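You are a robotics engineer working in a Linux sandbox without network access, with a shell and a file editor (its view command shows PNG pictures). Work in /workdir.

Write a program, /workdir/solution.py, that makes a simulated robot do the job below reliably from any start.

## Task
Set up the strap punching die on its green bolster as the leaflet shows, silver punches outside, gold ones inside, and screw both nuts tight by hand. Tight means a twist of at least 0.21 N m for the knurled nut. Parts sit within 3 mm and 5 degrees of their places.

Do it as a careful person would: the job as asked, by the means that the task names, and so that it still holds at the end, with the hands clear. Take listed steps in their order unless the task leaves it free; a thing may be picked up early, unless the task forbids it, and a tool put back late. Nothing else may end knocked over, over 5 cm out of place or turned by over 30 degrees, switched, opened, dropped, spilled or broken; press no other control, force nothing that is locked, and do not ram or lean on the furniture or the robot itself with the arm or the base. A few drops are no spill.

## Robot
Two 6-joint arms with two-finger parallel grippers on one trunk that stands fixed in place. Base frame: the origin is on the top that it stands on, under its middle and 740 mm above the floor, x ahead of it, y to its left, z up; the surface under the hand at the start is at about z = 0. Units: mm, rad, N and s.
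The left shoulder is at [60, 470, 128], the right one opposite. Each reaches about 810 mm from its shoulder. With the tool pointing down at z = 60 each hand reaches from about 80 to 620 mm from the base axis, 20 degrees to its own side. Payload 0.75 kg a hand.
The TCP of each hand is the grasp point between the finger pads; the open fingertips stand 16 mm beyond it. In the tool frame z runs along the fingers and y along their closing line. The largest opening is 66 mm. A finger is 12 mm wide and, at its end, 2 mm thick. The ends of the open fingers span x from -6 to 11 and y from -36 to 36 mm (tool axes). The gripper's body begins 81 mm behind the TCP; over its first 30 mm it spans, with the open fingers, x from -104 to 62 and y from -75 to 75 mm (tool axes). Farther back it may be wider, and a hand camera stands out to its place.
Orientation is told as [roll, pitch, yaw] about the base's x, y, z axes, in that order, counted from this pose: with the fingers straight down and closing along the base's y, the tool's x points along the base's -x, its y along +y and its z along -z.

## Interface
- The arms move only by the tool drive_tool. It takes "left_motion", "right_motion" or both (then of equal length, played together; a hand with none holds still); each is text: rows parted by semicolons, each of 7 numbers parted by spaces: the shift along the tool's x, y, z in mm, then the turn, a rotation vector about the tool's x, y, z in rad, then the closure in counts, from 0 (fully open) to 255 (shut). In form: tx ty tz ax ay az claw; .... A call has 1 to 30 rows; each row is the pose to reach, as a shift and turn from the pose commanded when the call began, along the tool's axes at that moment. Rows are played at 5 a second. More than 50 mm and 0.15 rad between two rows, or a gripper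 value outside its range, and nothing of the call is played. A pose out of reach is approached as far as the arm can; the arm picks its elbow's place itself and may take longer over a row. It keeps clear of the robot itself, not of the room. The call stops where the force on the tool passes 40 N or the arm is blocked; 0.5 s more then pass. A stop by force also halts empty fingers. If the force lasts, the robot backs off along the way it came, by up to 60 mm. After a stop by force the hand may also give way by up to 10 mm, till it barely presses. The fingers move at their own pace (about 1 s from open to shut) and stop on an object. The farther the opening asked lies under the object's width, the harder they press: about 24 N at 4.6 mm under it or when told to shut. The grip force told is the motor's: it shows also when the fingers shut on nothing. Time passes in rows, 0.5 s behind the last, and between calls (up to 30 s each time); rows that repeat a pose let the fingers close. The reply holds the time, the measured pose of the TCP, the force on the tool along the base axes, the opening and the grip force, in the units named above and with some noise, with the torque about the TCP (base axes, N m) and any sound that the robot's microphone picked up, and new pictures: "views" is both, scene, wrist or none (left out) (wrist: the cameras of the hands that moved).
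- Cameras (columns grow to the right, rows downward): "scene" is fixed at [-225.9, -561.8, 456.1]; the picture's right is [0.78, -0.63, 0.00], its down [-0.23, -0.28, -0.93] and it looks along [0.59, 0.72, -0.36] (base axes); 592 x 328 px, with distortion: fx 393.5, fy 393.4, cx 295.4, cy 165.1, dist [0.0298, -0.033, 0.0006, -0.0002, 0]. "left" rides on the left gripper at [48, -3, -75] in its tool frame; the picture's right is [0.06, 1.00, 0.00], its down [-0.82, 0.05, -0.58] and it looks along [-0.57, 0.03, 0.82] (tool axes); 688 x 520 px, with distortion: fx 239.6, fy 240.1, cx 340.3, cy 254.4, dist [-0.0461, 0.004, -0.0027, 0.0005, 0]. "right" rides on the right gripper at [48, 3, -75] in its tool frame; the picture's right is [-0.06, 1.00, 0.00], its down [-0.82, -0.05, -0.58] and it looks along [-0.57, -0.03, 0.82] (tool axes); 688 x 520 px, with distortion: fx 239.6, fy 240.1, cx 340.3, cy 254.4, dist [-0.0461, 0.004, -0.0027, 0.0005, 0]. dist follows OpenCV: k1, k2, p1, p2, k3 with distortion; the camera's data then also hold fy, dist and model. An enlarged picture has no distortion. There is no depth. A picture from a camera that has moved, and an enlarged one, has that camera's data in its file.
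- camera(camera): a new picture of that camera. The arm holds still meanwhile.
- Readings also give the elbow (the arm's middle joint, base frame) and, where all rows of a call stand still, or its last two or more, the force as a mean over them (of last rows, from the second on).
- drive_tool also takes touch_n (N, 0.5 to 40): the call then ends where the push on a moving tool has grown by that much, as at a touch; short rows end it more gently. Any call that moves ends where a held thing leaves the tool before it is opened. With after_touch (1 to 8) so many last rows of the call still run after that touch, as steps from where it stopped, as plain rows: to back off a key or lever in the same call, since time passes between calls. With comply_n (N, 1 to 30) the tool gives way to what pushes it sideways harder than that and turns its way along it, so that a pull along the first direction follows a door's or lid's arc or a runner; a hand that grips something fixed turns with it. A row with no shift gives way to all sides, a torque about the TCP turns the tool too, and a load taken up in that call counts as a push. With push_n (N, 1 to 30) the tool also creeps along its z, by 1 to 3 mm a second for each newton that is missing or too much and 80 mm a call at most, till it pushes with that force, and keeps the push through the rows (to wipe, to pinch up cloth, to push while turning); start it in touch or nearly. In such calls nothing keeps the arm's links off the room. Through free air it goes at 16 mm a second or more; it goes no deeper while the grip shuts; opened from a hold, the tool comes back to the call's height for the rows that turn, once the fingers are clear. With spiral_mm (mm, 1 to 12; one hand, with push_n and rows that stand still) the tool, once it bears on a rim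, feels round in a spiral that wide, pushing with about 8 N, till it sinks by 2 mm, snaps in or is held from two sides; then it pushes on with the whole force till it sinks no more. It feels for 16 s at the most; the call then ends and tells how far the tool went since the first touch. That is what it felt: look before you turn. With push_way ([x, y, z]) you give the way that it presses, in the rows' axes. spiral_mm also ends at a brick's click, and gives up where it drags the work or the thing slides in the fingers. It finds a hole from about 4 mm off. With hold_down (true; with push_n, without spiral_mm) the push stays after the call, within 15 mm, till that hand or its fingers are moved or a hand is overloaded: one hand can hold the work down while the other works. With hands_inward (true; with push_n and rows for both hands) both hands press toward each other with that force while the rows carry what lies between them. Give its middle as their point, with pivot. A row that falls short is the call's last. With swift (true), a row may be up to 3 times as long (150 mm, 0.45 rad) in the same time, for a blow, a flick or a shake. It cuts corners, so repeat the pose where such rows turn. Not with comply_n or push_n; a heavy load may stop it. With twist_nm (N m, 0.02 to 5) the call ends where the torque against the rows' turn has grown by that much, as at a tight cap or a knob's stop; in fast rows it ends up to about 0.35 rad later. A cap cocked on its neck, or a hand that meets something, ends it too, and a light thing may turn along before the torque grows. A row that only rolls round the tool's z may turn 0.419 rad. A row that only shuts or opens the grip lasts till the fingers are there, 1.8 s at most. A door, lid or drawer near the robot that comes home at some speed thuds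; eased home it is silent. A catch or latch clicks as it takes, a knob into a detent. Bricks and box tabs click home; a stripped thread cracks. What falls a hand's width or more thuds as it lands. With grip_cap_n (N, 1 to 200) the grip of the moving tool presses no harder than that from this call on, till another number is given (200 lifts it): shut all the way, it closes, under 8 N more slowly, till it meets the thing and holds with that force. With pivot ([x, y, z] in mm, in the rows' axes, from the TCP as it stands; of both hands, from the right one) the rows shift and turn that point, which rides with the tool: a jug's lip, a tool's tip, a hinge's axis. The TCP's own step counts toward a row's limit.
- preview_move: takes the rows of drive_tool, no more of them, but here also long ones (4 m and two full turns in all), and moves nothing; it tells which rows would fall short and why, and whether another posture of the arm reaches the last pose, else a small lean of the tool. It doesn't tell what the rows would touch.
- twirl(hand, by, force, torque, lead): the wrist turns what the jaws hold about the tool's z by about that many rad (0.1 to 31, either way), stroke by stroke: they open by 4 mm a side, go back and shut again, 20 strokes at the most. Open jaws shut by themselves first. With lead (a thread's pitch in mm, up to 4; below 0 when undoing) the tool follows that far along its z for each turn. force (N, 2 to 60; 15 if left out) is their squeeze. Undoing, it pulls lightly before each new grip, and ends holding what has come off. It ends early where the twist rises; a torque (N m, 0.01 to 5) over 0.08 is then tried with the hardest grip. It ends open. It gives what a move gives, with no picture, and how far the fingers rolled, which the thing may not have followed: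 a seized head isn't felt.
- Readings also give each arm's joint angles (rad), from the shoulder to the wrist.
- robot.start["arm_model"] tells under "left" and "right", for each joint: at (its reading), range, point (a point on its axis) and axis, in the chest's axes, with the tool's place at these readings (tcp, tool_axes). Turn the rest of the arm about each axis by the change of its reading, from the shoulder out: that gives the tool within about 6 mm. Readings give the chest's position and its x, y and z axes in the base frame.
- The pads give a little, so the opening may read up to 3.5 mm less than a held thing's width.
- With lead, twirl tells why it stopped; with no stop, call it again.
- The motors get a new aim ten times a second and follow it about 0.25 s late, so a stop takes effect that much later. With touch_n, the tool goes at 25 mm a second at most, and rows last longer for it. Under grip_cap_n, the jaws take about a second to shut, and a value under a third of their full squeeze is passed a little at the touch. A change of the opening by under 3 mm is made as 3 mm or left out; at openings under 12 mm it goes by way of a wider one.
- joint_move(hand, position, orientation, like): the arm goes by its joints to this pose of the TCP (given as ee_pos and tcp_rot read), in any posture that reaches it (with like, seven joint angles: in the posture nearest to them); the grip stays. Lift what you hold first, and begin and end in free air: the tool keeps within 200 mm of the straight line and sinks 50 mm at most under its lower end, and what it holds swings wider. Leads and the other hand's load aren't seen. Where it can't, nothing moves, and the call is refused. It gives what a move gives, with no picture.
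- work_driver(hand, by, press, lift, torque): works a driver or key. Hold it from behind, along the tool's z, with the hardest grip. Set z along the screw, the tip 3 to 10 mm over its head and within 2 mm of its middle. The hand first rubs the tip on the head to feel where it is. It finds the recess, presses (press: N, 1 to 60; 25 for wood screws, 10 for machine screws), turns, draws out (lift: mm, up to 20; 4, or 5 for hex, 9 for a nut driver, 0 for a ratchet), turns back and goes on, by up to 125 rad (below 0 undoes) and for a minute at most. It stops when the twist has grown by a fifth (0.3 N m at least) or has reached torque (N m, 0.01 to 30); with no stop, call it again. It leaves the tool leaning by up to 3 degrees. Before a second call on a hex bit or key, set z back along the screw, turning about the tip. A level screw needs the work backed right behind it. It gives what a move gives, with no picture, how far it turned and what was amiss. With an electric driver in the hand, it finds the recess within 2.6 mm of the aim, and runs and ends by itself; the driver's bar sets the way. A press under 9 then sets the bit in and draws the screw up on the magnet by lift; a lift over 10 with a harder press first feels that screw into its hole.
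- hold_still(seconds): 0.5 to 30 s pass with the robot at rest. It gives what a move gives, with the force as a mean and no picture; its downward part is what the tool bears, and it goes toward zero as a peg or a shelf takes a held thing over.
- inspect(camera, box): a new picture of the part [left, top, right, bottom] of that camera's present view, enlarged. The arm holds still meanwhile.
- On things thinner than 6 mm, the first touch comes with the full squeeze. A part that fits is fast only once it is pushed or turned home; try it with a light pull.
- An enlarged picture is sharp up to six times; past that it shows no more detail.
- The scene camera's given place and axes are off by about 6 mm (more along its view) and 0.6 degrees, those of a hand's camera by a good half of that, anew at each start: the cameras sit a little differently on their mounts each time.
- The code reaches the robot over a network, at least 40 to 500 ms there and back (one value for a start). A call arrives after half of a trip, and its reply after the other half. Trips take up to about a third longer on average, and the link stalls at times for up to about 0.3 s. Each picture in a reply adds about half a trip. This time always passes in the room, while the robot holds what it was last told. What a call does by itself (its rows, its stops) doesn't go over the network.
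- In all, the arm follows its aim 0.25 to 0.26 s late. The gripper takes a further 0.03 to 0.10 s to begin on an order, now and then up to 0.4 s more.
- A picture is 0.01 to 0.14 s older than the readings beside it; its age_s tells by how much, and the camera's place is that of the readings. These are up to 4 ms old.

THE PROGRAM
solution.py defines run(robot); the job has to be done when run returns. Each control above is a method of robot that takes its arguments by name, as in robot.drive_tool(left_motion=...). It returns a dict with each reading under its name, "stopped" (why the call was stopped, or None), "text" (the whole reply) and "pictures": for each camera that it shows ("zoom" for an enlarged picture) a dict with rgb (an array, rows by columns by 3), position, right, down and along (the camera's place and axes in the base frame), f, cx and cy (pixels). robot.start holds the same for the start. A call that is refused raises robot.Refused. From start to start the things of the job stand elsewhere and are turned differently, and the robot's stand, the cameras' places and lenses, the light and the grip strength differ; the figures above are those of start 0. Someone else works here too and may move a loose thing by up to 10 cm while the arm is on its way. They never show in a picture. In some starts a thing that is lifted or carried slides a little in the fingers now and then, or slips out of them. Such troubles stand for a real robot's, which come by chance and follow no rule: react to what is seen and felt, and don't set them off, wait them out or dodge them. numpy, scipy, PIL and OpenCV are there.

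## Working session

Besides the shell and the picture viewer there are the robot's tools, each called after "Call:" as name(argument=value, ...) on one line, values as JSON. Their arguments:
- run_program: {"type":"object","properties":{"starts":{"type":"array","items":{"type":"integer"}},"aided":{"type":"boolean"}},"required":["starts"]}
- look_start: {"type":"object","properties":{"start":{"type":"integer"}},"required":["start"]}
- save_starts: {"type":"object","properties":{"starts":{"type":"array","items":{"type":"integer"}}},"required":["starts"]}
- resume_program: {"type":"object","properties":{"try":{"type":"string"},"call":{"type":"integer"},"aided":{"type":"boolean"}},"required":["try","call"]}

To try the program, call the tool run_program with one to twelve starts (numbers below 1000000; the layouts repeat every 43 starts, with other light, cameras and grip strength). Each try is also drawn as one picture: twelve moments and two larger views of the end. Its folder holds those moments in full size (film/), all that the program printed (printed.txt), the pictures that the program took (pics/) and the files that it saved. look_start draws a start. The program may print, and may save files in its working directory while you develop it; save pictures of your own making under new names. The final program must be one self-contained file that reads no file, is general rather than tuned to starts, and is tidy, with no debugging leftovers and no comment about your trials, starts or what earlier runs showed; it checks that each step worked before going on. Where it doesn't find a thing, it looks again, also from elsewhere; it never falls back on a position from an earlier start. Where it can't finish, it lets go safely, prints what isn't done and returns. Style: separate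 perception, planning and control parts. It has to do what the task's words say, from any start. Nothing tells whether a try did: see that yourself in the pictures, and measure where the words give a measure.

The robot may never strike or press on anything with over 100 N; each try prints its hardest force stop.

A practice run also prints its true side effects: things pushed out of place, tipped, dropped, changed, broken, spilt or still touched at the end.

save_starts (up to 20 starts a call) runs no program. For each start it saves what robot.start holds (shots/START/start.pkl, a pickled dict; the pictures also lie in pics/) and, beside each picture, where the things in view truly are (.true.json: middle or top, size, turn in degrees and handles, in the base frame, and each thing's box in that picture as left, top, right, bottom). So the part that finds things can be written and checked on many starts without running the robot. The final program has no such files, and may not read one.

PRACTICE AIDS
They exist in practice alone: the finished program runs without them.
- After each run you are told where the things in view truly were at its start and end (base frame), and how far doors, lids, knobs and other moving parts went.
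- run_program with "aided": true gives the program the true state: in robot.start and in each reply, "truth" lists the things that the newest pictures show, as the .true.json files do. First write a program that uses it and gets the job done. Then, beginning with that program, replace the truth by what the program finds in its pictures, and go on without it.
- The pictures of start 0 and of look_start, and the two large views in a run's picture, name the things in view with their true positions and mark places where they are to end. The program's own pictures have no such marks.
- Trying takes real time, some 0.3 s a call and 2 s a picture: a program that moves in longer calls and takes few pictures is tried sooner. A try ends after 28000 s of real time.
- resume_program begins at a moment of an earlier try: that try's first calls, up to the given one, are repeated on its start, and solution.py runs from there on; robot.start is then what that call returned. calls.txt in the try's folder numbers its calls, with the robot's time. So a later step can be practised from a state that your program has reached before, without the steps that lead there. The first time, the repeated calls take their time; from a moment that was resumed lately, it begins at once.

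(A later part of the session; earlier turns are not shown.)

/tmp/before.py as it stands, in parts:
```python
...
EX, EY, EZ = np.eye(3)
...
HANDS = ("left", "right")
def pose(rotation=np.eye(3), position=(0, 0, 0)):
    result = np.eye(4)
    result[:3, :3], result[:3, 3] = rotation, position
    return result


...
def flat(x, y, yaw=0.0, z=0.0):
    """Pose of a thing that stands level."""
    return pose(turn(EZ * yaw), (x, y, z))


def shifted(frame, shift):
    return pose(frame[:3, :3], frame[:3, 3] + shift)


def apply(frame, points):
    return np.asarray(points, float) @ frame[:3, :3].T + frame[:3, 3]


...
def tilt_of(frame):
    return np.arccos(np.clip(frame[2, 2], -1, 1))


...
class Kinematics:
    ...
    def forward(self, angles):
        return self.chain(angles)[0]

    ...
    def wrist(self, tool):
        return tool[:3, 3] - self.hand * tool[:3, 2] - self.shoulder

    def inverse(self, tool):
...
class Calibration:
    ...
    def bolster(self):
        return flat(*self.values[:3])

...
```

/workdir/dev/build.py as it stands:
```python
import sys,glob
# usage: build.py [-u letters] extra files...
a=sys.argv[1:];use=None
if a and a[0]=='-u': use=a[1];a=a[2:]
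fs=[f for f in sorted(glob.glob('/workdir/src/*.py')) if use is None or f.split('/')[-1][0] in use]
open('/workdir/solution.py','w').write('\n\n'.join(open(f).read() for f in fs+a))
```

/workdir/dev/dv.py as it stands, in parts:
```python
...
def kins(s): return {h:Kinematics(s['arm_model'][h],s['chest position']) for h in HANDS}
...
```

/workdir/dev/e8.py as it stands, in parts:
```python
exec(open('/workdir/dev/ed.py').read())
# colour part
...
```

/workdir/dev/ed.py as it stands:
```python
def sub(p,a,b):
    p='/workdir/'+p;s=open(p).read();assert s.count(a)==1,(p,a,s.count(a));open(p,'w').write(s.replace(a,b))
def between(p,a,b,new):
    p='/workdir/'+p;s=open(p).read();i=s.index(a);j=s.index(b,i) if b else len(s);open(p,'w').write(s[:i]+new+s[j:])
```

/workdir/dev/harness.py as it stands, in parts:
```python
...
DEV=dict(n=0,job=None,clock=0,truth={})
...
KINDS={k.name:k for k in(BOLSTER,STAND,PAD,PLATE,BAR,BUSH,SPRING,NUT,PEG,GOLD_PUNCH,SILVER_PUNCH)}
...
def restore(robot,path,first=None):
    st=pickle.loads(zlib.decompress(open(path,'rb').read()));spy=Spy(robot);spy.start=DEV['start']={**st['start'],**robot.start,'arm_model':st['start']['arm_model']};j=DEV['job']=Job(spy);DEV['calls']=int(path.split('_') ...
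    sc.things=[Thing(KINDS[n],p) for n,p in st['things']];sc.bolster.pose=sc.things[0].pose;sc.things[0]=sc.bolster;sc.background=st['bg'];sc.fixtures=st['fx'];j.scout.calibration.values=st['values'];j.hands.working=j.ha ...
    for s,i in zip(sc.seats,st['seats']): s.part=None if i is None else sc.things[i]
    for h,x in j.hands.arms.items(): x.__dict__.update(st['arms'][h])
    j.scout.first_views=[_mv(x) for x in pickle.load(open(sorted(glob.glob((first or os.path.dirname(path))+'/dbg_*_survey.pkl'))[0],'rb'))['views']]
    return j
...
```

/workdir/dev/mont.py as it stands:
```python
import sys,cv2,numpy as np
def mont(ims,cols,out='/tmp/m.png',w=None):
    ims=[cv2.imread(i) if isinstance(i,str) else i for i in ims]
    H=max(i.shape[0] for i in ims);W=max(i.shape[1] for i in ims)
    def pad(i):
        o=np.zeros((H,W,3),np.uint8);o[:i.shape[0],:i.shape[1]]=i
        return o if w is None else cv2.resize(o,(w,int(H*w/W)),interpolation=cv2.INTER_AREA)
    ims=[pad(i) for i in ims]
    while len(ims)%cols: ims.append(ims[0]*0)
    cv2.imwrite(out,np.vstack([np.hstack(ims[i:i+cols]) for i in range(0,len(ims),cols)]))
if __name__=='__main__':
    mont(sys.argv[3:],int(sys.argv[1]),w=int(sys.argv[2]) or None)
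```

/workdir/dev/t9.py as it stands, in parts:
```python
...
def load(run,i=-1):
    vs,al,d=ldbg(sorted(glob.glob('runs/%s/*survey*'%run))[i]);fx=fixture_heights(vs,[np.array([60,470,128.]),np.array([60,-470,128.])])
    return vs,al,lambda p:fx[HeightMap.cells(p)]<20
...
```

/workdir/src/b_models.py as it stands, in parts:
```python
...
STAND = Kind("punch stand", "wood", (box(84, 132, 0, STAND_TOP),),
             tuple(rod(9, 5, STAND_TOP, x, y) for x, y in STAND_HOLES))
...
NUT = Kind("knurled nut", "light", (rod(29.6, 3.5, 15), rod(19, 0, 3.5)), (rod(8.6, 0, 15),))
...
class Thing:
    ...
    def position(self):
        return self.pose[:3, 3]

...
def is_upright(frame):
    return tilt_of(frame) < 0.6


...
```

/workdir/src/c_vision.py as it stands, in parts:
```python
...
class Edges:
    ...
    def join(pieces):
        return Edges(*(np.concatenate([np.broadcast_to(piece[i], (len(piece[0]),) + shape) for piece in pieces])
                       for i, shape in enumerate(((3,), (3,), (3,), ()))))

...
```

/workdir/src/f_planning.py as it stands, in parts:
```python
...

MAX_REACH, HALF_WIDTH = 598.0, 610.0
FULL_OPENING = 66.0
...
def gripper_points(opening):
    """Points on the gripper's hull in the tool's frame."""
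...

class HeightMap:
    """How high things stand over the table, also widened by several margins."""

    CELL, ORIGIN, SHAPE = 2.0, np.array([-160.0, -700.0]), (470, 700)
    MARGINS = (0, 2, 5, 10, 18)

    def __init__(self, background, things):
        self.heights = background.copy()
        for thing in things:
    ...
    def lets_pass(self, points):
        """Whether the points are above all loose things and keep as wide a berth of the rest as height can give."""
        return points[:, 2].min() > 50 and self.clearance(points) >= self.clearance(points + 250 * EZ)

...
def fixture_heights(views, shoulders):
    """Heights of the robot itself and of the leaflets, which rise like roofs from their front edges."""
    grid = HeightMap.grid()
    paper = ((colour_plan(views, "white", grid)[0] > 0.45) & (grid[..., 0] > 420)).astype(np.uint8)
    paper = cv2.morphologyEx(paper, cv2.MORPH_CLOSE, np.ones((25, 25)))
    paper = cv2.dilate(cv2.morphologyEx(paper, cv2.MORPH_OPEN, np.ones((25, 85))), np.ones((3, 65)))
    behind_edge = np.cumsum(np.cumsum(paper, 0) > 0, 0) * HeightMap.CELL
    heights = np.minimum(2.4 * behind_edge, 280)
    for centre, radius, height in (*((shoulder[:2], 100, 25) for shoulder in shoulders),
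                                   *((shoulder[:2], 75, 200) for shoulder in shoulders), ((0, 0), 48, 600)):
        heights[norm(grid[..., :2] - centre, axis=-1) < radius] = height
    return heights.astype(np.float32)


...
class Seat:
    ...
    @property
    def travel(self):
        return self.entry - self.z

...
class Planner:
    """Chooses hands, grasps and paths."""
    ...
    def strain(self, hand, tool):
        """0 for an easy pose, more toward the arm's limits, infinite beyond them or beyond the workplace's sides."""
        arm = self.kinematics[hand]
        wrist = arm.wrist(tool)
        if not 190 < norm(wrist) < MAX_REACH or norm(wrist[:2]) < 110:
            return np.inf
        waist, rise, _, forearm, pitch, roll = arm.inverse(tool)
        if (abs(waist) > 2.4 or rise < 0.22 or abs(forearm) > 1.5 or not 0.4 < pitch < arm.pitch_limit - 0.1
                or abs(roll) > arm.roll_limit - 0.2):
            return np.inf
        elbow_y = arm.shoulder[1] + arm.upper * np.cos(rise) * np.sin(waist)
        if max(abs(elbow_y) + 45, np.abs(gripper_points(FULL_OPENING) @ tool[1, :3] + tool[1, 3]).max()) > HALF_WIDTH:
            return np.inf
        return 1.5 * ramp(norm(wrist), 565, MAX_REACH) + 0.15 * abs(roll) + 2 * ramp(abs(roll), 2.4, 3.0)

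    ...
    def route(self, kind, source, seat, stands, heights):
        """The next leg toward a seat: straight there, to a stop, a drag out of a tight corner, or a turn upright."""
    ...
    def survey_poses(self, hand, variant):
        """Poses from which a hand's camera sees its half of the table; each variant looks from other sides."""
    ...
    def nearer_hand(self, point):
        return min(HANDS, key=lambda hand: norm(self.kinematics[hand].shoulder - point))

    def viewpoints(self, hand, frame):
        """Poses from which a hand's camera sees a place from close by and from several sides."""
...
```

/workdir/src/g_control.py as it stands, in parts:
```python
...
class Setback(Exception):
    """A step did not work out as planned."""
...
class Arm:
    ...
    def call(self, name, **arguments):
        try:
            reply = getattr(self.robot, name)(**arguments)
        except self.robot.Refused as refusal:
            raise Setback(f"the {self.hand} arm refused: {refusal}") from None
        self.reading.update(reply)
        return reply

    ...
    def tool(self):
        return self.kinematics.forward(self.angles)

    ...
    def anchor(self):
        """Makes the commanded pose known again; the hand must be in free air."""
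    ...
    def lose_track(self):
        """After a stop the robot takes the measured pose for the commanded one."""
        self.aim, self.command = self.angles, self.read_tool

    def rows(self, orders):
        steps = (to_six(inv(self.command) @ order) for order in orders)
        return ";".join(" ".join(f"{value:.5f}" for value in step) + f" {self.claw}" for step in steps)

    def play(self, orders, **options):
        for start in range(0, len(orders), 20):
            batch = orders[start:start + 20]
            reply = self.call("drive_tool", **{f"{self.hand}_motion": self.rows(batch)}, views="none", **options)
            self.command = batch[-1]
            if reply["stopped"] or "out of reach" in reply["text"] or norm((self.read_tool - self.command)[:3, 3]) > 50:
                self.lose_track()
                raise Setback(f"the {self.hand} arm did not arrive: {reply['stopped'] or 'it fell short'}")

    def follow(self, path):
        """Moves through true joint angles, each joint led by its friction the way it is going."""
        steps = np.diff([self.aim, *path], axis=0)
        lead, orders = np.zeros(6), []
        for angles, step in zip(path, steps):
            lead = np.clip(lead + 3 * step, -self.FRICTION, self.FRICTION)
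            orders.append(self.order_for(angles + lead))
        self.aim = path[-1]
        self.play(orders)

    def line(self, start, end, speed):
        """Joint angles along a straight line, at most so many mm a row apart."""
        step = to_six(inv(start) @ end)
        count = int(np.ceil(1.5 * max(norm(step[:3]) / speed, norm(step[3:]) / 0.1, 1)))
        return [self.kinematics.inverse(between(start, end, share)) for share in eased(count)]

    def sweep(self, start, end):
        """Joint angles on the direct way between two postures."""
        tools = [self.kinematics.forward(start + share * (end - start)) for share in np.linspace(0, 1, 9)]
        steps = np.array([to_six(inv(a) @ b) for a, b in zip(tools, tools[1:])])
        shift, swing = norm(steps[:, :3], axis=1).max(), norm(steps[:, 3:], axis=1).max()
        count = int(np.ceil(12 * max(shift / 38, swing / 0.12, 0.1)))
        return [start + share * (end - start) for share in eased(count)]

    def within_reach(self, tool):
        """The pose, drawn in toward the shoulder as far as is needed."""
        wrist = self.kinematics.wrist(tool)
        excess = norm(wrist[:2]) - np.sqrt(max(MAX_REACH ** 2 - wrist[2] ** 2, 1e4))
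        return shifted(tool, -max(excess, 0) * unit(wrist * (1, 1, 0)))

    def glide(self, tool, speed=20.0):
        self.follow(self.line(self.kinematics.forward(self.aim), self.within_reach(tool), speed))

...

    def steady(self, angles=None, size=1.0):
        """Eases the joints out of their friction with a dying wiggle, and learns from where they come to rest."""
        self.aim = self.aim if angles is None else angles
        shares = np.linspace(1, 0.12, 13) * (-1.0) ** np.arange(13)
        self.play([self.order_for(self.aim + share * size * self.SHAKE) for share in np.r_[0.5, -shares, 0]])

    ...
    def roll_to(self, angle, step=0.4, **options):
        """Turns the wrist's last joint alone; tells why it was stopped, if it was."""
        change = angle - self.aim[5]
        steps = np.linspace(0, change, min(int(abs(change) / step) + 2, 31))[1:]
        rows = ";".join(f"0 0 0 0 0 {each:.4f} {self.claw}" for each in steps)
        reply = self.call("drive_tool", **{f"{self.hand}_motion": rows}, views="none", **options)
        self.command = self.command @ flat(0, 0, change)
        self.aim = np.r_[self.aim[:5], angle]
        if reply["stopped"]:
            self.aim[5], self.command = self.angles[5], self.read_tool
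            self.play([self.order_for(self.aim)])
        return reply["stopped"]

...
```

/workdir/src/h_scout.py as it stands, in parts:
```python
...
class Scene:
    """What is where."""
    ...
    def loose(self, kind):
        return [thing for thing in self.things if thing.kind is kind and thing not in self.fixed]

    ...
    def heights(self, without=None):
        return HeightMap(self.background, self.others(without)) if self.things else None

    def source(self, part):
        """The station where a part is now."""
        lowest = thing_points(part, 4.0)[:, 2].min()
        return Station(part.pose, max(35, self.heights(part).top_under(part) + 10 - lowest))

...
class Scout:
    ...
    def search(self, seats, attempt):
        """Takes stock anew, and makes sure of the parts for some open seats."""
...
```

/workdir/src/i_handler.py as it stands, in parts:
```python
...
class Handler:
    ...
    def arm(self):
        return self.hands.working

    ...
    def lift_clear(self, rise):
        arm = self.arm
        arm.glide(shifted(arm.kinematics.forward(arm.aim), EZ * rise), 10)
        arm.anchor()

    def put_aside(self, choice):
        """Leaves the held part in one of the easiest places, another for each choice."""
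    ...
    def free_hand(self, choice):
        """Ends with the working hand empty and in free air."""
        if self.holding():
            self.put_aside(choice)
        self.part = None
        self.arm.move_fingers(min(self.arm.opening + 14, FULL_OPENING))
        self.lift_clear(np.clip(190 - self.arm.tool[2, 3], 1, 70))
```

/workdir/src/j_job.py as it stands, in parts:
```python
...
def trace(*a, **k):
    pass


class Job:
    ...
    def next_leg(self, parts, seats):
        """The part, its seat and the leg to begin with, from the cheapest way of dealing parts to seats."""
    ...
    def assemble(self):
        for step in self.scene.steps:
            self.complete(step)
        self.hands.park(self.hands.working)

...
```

```bash
cd /workdir; python3 - <<'E'
exec(open('dev/ed.py').read())
F,G,I=['src/'+n+'.py' for n in 'f_planning g_control i_handler'.split()]
sub(F,'''MAX_REACH, HALF_WIDTH = 598.0, 610.0''','''MAX_REACH, HALF_WIDTH, MAST_BERTH = 598.0, 610.0, 48.0''')
sub(F,'''((0, 0), 48, 600)''','''((0, 0), MAST_BERTH, 600)''')
sub(F,'''class HeightMap:''','''def mast_gap(tool):
    """How far the open gripper is from the robot's mast, which stands at the origin."""
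    return norm(apply(tool, gripper_points(FULL_OPENING))[:, :2], axis=1).min()


class HeightMap:''')
sub(F,'''        if not 190 < norm(wrist) < MAX_REACH or norm(wrist[:2]) < 110:
            return np.inf
''','''        by_mast = norm(np.linspace(arm.shoulder, arm.shoulder + wrist, 20)[:, :2], axis=1).min()
        if not 190 < norm(wrist) < MAX_REACH or norm(wrist[:2]) < 110 or by_mast < MAST_BERTH + 35:
            return np.inf
''')
between(G,'    def travel(','    def steady(','''    def shift_line(self, start, end):
        return self.line(start, end, 30) if norm((end - start)[:3, 3]) > 0.5 else []

    def crossing(self, start, end):
        """Joint angles between two poses, swinging out in front of the mast as far as is needed."""
        berth = min(MAST_BERTH, mast_gap(start), mast_gap(end)) - 4
        for front in (-np.inf, 140, 180, 220):
            ends = [self.within_reach(shifted(tool, EX * max(front - tool[0, 3], 0))) for tool in (start, end)]
            across = self.sweep(*(self.kinematics.inverse(each) for each in ends))
            if all(mast_gap(self.kinematics.forward(angles)) > berth for angles in across):
                break
        return self.shift_line(start, ends[0]) + across + self.shift_line(ends[1], end)

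    def travel(self, goal, heights=None, load=None):
        """Up, across at the lowest height that is clear for the hand and the points of its load, and down."""
        start, goal = self.kinematics.forward(self.aim), self.within_reach(goal)
        hull = np.vstack([gripper_points(FULL_OPENING)] + ([] if load is None else [load]))
        lowest = max(start[2, 3], goal[2, 3])
        for level in np.arange(lowest, max(lowest + 1, 330), 12):
            ends = [self.within_reach(shifted(tool, EZ * (level - tool[2, 3]))) for tool in (start, goal)]
            across = self.crossing(*ends)
            if heights is None or all(heights.lets_pass(apply(self.kinematics.forward(angles), hull) - 12 * EZ)
                                      for angles in across):
                break
        self.follow(self.shift_line(start, ends[0]) + across + self.shift_line(ends[1], goal))

''')
sub(I,'''        arm = self.arm
        arm.glide(shifted(arm.kinematics.forward(arm.aim), EZ * rise), 10)
''','''        arm = self.arm
        if mast_gap(arm.tool) < MAST_BERTH - 15:
            arm.glide(shifted(arm.tool, EX * 70), 10)
        arm.glide(shifted(arm.kinematics.forward(arm.aim), EZ * rise), 10)
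''')
E
cat > dev/t26.py <<'E'
exec(open('/workdir/dev/dv.py').read())
import zlib,os,multiprocessing as mp
def one(d):
    out=[]
    for f in sorted(glob.glob(d+'/state_*.pkl'),key=lambda f:int(f.split('_')[-1][:-4])):
        st=pickle.loads(zlib.decompress(open(f,'rb').read()));K=kins(st['start']);P=Planner(K);sc=Scene();sc.things=[Thing(KINDS[n],p) for n,p in st['things']];sc.bolster.pose=sc.things[0].pose;sc.things[0]=sc.bolster;sc.background=st['bg'];sc.fixtures=st['fx']
        for s,i in zip(sc.seats,st['seats']): s.part=None if i is None else sc.things[i]
        seat=next(s for s in sc.seats if s.part is None)
        for part in sc.loose(seat.kind):
            if norm(part.position[:2])<150 or not is_upright(part.pose):
                leg=P.route(part.kind,sc.source(part),seat,sc.loose(STAND),sc.heights(part))
                out.append('%s%s t%d c%.1f %s'%(part.kind.name.split()[1],part.position[:2].round(),np.degrees(tilt_of(part.pose)),leg.cost,leg.end and (leg.take.hand[0],leg.end.pose[:2,3].round().tolist())))
    return d[5:]+' '+' | '.join(dict.fromkeys(out))
if __name__=='__main__':
  with mp.Pool(2) as p:
    for r in p.imap(one,['runs/'+d for d in '022_start48 022_start33 020_start31 019_start38 017_start2 015_start1 015_start4'.split()]): print(r,flush=True)
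  s=pickle.load(open(glob.glob('shots/*/start.pkl')[0],'rb'));K=kins(s);P=Planner(K)
  print([[int(np.isfinite(P.strain(h,t))) for t in P.survey_poses(h,v)] for h in HANDS for v in range(3)],[round(mast_gap(t)) for v in range(3) for t in P.survey_poses('left',v)])
E
python3 dev/t26.py
cat > dev/res48.py <<'E'
def run(robot):
    j=restore(robot,'/workdir/runs/022_start48/state_804.pkl');DEV['calls']=817
    a=j.hands.working=j.hands.arms['left'];a.lose_track();a.claw=255
    h=j.handler;sc=j.scene;nut=sc.loose(NUT)[0];part,seat,leg=j.next_leg([nut],[s for s in sc.steps[-1] if s.part is None])
    h.part,h.origin=nut,nut.pose
    v,=[pickle.load(open(f,'rb')) for f in glob.glob('/workdir/runs/022_start48/dbg_470_hand.pkl')];h.hold=inv(v['view']['tool'])@v['things'][0][1]
    try:
        h.free_hand(0);j.scout.search([seat],0);j.assemble();print('done')
    except Exception as e: print(traceback.format_exc()[-500:])
E
python3 dev/build.py dev/harness.py dev/res48.py; ls runs/022_start48/dbg_470_hand.pkl
```

```text
022_start48 nut[115. -47.] t0 c0.9 ('l', [315.0, 82.0]) | nut[116. -48.] t0 c0.8 ('l', [315.0, 82.0]) | nut[  36. -255.] t180 c4.6 ('r', [97.0, 113.0]) | nut[  36. -255.] t180 c4.7 ('r', [97.0, 113.0]) | nut[142.  55.] t90 c0.8 ('l', [90.0, -150.0]) | nut[ 94. 112.] t90 c0.4 ('l', [90.0, -150.0])
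022_start33 bush[137. -60.] t0 c0.5 ('l', [315.0, 78.0]) | spring[127. -14.] t0 c0.5 ('l', [315.0, 78.0]) | nut[ 64. -62.] t0 c3.7 ('l', [315.0, 78.0])
020_start31 nut[ 91. -37.] t0 c3.2 ('l', [310.0, 77.0])
019_start38 nut[  56. -117.] t0 c3.8 ('l', [321.0, 130.0])
017_start2 nut[ 48. -94.] t0 c3.3 ('l', [315.0, 130.0])
runs/022_start48/dbg_470_hand.pklmultiprocessing.pool.RemoteTraceback: 
"""
Traceback (most recent call last):
  File "/workdir/dev/t26.py", line 6, in one
    st=pickle.loads(zlib.decompress(open(f,'rb').read()));K=kins(st['start']);P=Planner(K);sc=Scene();sc.things=[Thing(KINDS[n],p) for n,p in st['things']];sc.bolster.pose=sc.things[0].pose;sc.things[0]=sc.bolster;sc.background=st['bg'];sc.fixtures=st['fx']
                    ~~~~~~~~~~~~~~~^^^^^^^^^^^^^^^^^^^^^
zlib.error: Error -3 while decompressing data: incorrect header check
"""

The above exception was the direct cause of the following exception:

Traceback (most recent call last):
  File "/workdir/dev/t26.py", line 16, in <module>
    for r in p.imap(one,['runs/'+d for d in '022_start48 022_start33 020_start31 019_start38 017_start2 015_start1 015_start4'.split()]): print(r,flush=True)
             ~~~~~~^^^^^^^^^^^^^^^^^^^^^^^^^^^^^^^^^^^^^^^^^^^^^^^^^^^^^^^^^^^^^^^^^^^^^^^^^^^^^^^^^^^^^^^^^^^^^^^^^^^^^^^^^^^^^^^^^^^^^
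zlib.error: Error -3 while decompressing data: incorrect header check
```

Call:
resume_program(try="022_start48", call=817)

```text
start 48: the program ran to its end; ended at 1522 s after 1 calls; force stops 0; side effects: pd nut1 is still touched; picture: runs/023_start48/film.png
truly, at the start (base frame, mm): cutting pad middle [418.0, 378.0, 6.0], turned -39.0 degrees; guide plate middle [238.0, 26.0, 6.0], turned 88.0 degrees; striker bar middle [436.0, -243.0, 5.0], turned -70.0 degrees; wide hole punch middle [352.0, -174.0, 34.0], turned -90.0 degrees; fine hole punch middle [352.0, -218.0, 34.0], turned -90.0 degrees; fine hole punch middle [302.0, -174.0, 34.0], turned -90.0 degrees; wide hole punch middle [301.0, -262.0, 34.0], turned -90.0 degrees; gauge peg middle [302.0, -218.0, 45.0], turned -90.0 degrees; spacer bush middle [174.0, 55.0, 8.0], turned -72.0 degrees; die spring middle [279.0, 225.0, 20.0], turned -16.0 degrees; gauge peg middle [351.0, -262.0, 45.0], turned -90.0 degrees; spacer bush middle [399.0, 83.0, 8.0], turned 162.0 degrees; die spring middle [223.0, 198.0, 20.0], turned 61.0 degrees; knurled nut middle [114.0, -50.0, 8.0], turned -61.0 degrees; knurled nut middle [104.0, -249.0, 8.0], turned -4.0 degrees; punch stand middle [327.0, -218.0, 22.0], turned -90.0 degrees
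truly, at the end (base frame, mm): cutting pad middle [315.0, -10.0, 24.0], turned -90.0 degrees; guide plate middle [315.0, -10.0, 44.0], turned 90.0 degrees; striker bar middle [315.0, -11.0, 95.0], turned -90.0 degrees; wide hole punch middle [316.0, 38.0, 59.0], turned -45.0 degrees; fine hole punch middle [315.0, -26.0, 59.0], turned -90.0 degrees; fine hole punch middle [316.0, 6.0, 59.0], turned -45.0 degrees; wide hole punch middle [316.0, -58.0, 59.0], turned -45.0 degrees; gauge peg middle [357.0, -50.0, 23.0], turned 45.0 degrees; spacer bush middle [315.0, -98.0, 30.0], turned 67.0 degrees; die spring middle [315.0, 78.0, 70.0], turned -60.0 degrees; gauge peg middle [357.0, 30.0, 23.0], turned 134.0 degrees; spacer bush middle [314.0, 78.0, 30.0], turned 100.0 degrees; die spring middle [315.0, -99.0, 70.0], turned 39.0 degrees; knurled nut middle [64.0, 21.0, 88.0], turned -97.0 degrees; slotted loop middle [260.0, -420.0, 24.0], turned -1.0 degrees; slotted loop middle [260.0, -480.0, 24.0], turned 1.0 degrees
py", line 1658, in glide
    self.follow(self.line(self.kinematics.forward(self.aim), self.within_reach(tool), speed))
    ~~~~~~~~~~~^^^^^^^^^^^^^^^^^^^^^^^^^^^^^^^^^^^^^^^^^^^^^^^^^^^^^^^^^^^^^^^^^^^^^^^^^^^^^^
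  File "solution.py", line 1635, in follow
    self.play(orders)
    ~~~~~~~~~^^^^^^^^
  File "solution.py", line 1625, in play
    raise Setback(f"the {self.hand} arm did not arrive: {reply['stopped'] or 'it fell short'}")
<run_path>.Setback: the left arm did not arrive: it fell short
```

```bash
cd /workdir; python3 dev/sum.py 023_start48 | cut -c1-260; grep -c "out of reach" runs/023_start48/replies.txt; python3 - <<'E'
exec(open('/workdir/dev/dv.py').read())
s=pickle.load(open(glob.glob('shots/*/start.pkl')[0],'rb'));K=kins(s);P=Planner(K)
print([[int(np.isfinite(P.strain(h,t))) for t in P.survey_poses(h,v)] for h in HANDS for v in range(3)],[round(mast_gap(t)) for v in range(3) for t in P.survey_poses('left',v)])
for x,y in((40,-100),(60,60),(90,0),(130,0),(20,150),(30,-250)): print((x,y),[round(mast_gap(t)) for t in P.viewpoints(P.nearer_hand(np.array([x,y,0])),flat(x,y,0,-15))])
E
```

```text
== 023_start48
1
[[1, 1, 1, 1, 1, 1], [1, 1, 1, 1, 1, 1], [1, 1, 1, 1, 1, 1], [1, 1, 1, 1, 1, 1], [1, 1, 1, 1, 1, 1], [1, 1, 1, 1, 1, 1]] [384, 453, 246, 324, 192, 185, 328, 418, 244, 290, 145, 118, 438, 477, 263, 333, 210, 229]
(40, -100) [75, 78, 19, 3, 99]
(60, 60) [47, 34, 33, 63, 3]
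(90, 0) [41, 21, 36, 33, 14]
(130, 0) [59, 17, 73, 67, 36]
(20, 150) [124, 26, 116, 128, 54]
(30, -250) [124, 196, 137, 110, 170]Traceback (most recent call last):
  File "/workdir/dev/sum.py", line 5, in <module>
    for l in open('/workdir/runs/%s/trace.txt'%d):
             ~~~~^^^^^^^^^^^^^^^^^^^^^^^^^^^^^^^^
FileNotFoundError: [Errno 2] No such file or directory: '/workdir/runs/023_start48/trace.txt'
```

```bash
cd /workdir; grep -vE "^right|^chest" runs/023_start48/replies.txt | cut -c1-330; tail -3 runs/023_start48/calls.txt | cut -c1-700; grep -E "^ *(816|817)\b" runs/022_start48/calls.txt | cut -c1-200; grep -A14 "^== 738 " runs/022_start48/replies.txt | grep -E "left_ee|reach"; grep -A12 -E "^== (739|740|741) " runs/022_start48/replies.txt | grep -E "==|left_ee|reach" | cut -c1-120
```

```text
== 818 drive_tool {'left_motion': '..', 'views': 'none'}
clock: 1522.4
left_ee_pos: [55.3, 25.9, 103.6]
left_tcp_rot: [0.354, 0.065, -2.969]
left_force: [0.4, 4.3, -4.0]
left_wrist_torque: [-0.05, -0.03, -0.04]
left_grip_width: 28.2
left_finger_force: 33.1
left_joint angles: [1.646, 0.157, 0.0, 1.84, -0.199, 0.822, -1.222]
left_elbow: [52.1, 364.0, 414.9]
left hand out of reach, approached as far as the arm can: row 2 (row 2: the arm would meet the robot's body; short by 5.0 mm and 0.0 rad)
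left joints allow a turn about the tool's z of: [0.698, 0.0]
816 1516.3 s camera
817 1520.8 s drive_tool
818 1522.4 s drive_tool
816 1516.3 s camera
817 1520.8 s drive_tool
left_ee_pos: [108.5, 7.2, 102.3]
left hand out of reach, approached as far as the arm can: row 17 (row 17: the arm would meet the robot's body; short by 4.0 mm and 0.035 rad)
== 739 drive_tool {'left_motion': '..', 'views': 'none'}
left_ee_pos: [109.6, 3.9, 143.1]
== 740 joint_move {'hand': 'left', 'position': [110.52587108262952, 1.894310992673951, 153.66947985984282], 'orientation
left_ee_pos: [109.6, 3.7, 143.4]
== 741 camera {'camera': 'left'}
== 742 drive_tool {'left_motion': '..', 'views': 'none'}
left_ee_pos: [76.2, 131.5, 38.7]
```

```bash
cd /workdir; python3 - <<'E'
exec(open('dev/ed.py').read())
F,G,I=['src/'+n+'.py' for n in 'f_planning g_control i_handler'.split()]
sub(I,'''        if mast_gap(arm.tool) < MAST_BERTH - 15:
            arm.glide(shifted(arm.tool, EX * 70), 10)
''','')
between(G,'    def play(','    def follow(','''    def drive(self, rows, **options):
        return self.call("drive_tool", **{f"{self.hand}_motion": rows}, views="none", **options)

    def retrace(self, orders):
        """Goes back by a few orders from the one at which the arm could get no farther."""
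        reached = int(np.argmin([norm((order - self.read_tool)[:3, 3]) for order in orders]))
        if reached:
            self.command = orders[reached]
            self.drive(self.rows(orders[reached - 1::-1][:5]))

    def play(self, orders):
        for start in range(0, len(orders), 20):
            batch = orders[start:start + 20]
            reply = self.drive(self.rows(batch))
            short = "out of reach" in reply["text"] and not reply["stopped"]
            if short:
                self.retrace([self.command, *batch])
            self.command = batch[-1]
            if short or reply["stopped"] or norm((self.read_tool - self.command)[:3, 3]) > 50:
                self.lose_track()
                raise Setback(f"the {self.hand} arm did not arrive: {reply['stopped'] or 'it fell short'}")

''')
sub(G,'''        reply = self.call("drive_tool", **{f"{self.hand}_motion": rows}, views="none", **options)
        self.command = self.command @''','''        reply = self.drive(rows, **options)
        self.command = self.command @''')
E
grep -n "\.play(" src/*.py | cut -c1-140
cat > dev/res48.py <<'E'
def run(robot):
    j=restore(robot,'/workdir/runs/022_start48/state_804.pkl');DEV['calls']=817
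    a=j.hands.working=j.hands.arms['left'];a.lose_track();a.claw=255
    h=j.handler;sc=j.scene;nut=sc.loose(NUT)[0];part,seat,leg=j.next_leg([nut],[s for s in sc.steps[-1] if s.part is None])
    h.part,h.origin=nut,nut.pose
    v=pickle.load(open('/workdir/runs/022_start48/dbg_470_hand.pkl','rb'));h.hold=inv(v['view']['tool'])@v['things'][0][1]
    try:
        a.drive(a.rows([shifted(a.command,np.array([12,28,0])*k) for k in (1,2,3)]));a.anchor()
        try: a.follow(a.sweep(a.aim,a.kinematics.inverse(shifted(a.tool,np.array([0,-250,0])))));print('not blocked')
        except Setback as e: print(e,a.tool[:3,3])
        h.free_hand(0);j.scout.search([seat],0);j.assemble();print('done')
    except Exception as e: print(traceback.format_exc()[-500:])
E
python3 dev/build.py dev/harness.py dev/res48.py
```

```text
src/g_control.py:128:        self.play(orders)
src/g_control.py:183:        self.play([self.order_for(self.aim + share * size * self.SHAKE) for share in np.r_[0.5, -shares, 0]])
src/g_control.py:215:            self.play([self.order_for(self.aim)])
src/g_control.py:223:        self.play([self.command] * 3)
```

Call:
resume_program(try="022_start48", call=817)

```text
start 48: the program ran to its end; ended at 1899 s after 179 calls; force stops 0; side effects: none; picture: runs/024_start48/film.png
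truly, at the start (base frame, mm): cutting pad middle [418.0, 378.0, 6.0], turned -39.0 degrees; guide plate middle [238.0, 26.0, 6.0], turned 88.0 degrees; striker bar middle [436.0, -243.0, 5.0], turned -70.0 degrees; wide hole punch middle [352.0, -174.0, 34.0], turned -90.0 degrees; fine hole punch middle [352.0, -218.0, 34.0], turned -90.0 degrees; fine hole punch middle [302.0, -174.0, 34.0], turned -90.0 degrees; wide hole punch middle [301.0, -262.0, 34.0], turned -90.0 degrees; gauge peg middle [302.0, -218.0, 45.0], turned -90.0 degrees; spacer bush middle [174.0, 55.0, 8.0], turned -72.0 degrees; die spring middle [279.0, 225.0, 20.0], turned -16.0 degrees; gauge peg middle [351.0, -262.0, 45.0], turned -90.0 degrees; spacer bush middle [399.0, 83.0, 8.0], turned 162.0 degrees; die spring middle [223.0, 198.0, 20.0], turned 61.0 degrees; knurled nut middle [114.0, -50.0, 8.0], turned -61.0 degrees; knurled nut middle [104.0, -249.0, 8.0], turned -4.0 degrees; punch stand middle [327.0, -218.0, 22.0], turned -90.0 degrees
truly, at the end (base frame, mm): cutting pad middle [315.0, -10.0, 24.0], turned -90.0 degrees; guide plate middle [315.0, -10.0, 44.0], turned 90.0 degrees; striker bar middle [315.0, -11.0, 95.0], turned -90.0 degrees; fine hole punch middle [315.0, -26.0, 59.0], turned -90.0 degrees; gauge peg middle [357.0, -50.0, 23.0], turned 45.0 degrees; spacer bush middle [315.0, -98.0, 30.0], turned 67.0 degrees; die spring middle [315.0, 78.0, 70.0], turned -60.0 degrees; spacer bush middle [314.0, 78.0, 30.0], turned 100.0 degrees; die spring middle [315.0, -99.0, 70.0], turned 39.0 degrees; knurled nut middle [315.0, -98.0, 107.0], turned -69.0 degrees; slotted loop middle [260.0, -420.0, 24.0], turned -1.0 degrees; slotted loop middle [260.0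, -480.0, 24.0], turned 1.0 degrees; slotted loop middle [260.0, -540.0, 24.0], turned 0.0 degrees; slotted loop middle [350.0, -420.0, 24.0], turned 1.0 degrees; slotted loop middle [350.0, -480.0, 24.0], turned -1.0 degrees; loop rest middle [305.0, -480.0, 9.0], turned -90.0 degrees
the left arm did not arrive: it fell short [91.2  87.63 99.56]
done
```

```bash
cd /workdir; python3 dev/sum.py 024_start48 | cut -c1-230; grep -c "out of reach" runs/024_start48/replies.txt; cat dev/drop2.py; python3 - <<'E'
import glob,re
# natural slips: which part, and where
for f in sorted(glob.glob('runs/01[4-79]*/trace.txt')+glob.glob('runs/02[02]*/trace.txt')):
    kind=None;rep=None
    for l in open(f):
        m=re.search(r'plan kind=(\w+ \w+)',l)
        if m: kind=m[1];t0=int(l.split()[2][1:])
        if 'setback' in l and ('left the tool' in l or 'slipped' in l):
            c=l.split()[1][1:];rep=rep or open(f.replace('trace','replies')).read()
            m=re.search(r'== %s (.*?)\n== '%c,rep,re.S);h=re.search(r'the (\w+) arm',l)
            p=m and h and re.search(h[1]+r'_ee_pos: (.*)',m[1])
            print(f[5:16],kind,p and p[1],end=' | ')
E
```

```text
== 024_start48
h8h8 S X0.13@315,-91,120/0.0 X0.44@88,123,15/90.
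34 t1664 nut l,45 c0.28 tilt[90.  0.] p4p4p5h8h7
42 t1702 nut r,0 c0.43 p6p5p5h8h9Lh9 d4.4 H5/14
56 t1752 nut r c0.01 p6p6p5 n8.2 n7.4 n6.2 n5.2 n3.6 n2.6 n1.3! n-0.1 T0.36
1
# dev only: lets some parts fall on the way, to exercise the recovery
_carry=Handler.carry_over;_follow=Arm.follow;_call=Arm.call;_search=Scout.search
DROP=dict(rng=None,done=set(),share=None,seen=[],name=None)
NAMES={'silver punch':'wide hole punch','gold punch':'fine hole punch'}
CHANCE=dict(peg=.5,bush=.45,punch=.45,spring=.45,nut=.45,pad=.3,plate=.3,bar=.3)
def carry_over(s,station,height):
    if DROP['rng'] is None: DROP['rng']=np.random.default_rng(int(abs(DEV['start']['left_ee_pos'][0]*10+DEV['start']['right_ee_pos'][1]*1000)))
    k=s.part.kind
    if k not in DROP['done']:
        DROP['done'].add(k)
        if DROP['rng'].random()<CHANCE[k.name.split()[1]]: DROP['share']=DROP['rng'].uniform(.1,.75);DROP['name']=NAMES.get(k.name,k.name)
    return _carry(s,station,height)
def follow(s,path):
    if DROP['share'] is None: return _follow(s,path)
    n=max(1,int(len(path)*DROP['share']));DROP['share']=None;_follow(s,path[:n]);s.move_fingers(s.opening+9);s.move_fingers(0)
    trace('setback',what='the DROP at %s'%s.tool[:3,3].round());s.lose_track();raise Setback('dropped on purpose')
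def call(s,name,**k):
    r=_call(s,name,**k)
    for t in r.get('truth') or []:
        c=t.get('centre')
        if t['name']==DROP['name'] and c and not any(norm(np.array(c)-o)<3 for o in DROP['seen']): DROP['seen'].append(np.array(c))
    return r
def search(s,seats,attempt):
    DROP['seen']=[]
    try: _search(s,seats,attempt)
    finally: trace('truth',at=' '.join(','.join('%.0f'%x for x in c) for c in DROP['seen']))
Handler.carry_over=carry_over;Arm.follow=follow;Arm.call=call;Scout.search=search
014_start7/ cutting pad [169.8, 26.0, 53.4] | 015_start1/ spacer bush [354.5, 153.4, 57.2] | 015_start7/ die spring [243.2, 340.4, 154.5] | 017_start6/ gold punch [394.8, -316.1, 111.8] | 017_start8/ gold punch [361.7, -368.4, 97.8] | 019_start23 gold punch [410.9, -59.3, 110.1] | 019_start27 gold punch [347.4, -190.7, 101.5] | 020_start24 cutting pad [316.4, -18.0, 50.6] | 022_start32 striker bar [438.5, -248.9, 132.0] | 022_start48 knurled nut [129.8, -234.1, 162.1] | 
```

```bash
cd /workdir; sed -e 's/CHANCE=.*/CHANCE=dict(peg=.3,bush=.35,punch=.35,spring=.35,nut=.4,pad=.45,plate=.5,bar=.5)/' -e "s/uniform(.1,.75)/choice([.12,.2,.28,.36,.45,.6,.8,.97])/" dev/drop2.py > dev/drop3.py; echo "Job.MOST_SETBACKS=6" >> dev/drop3.py; python3 dev/build.py dev/harness.py dev/drop3.py; cp -r src keep/src_025; rm -rf runs/008_* runs/010_* runs/012_* runs/013_*
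```

```text
(no output)
```

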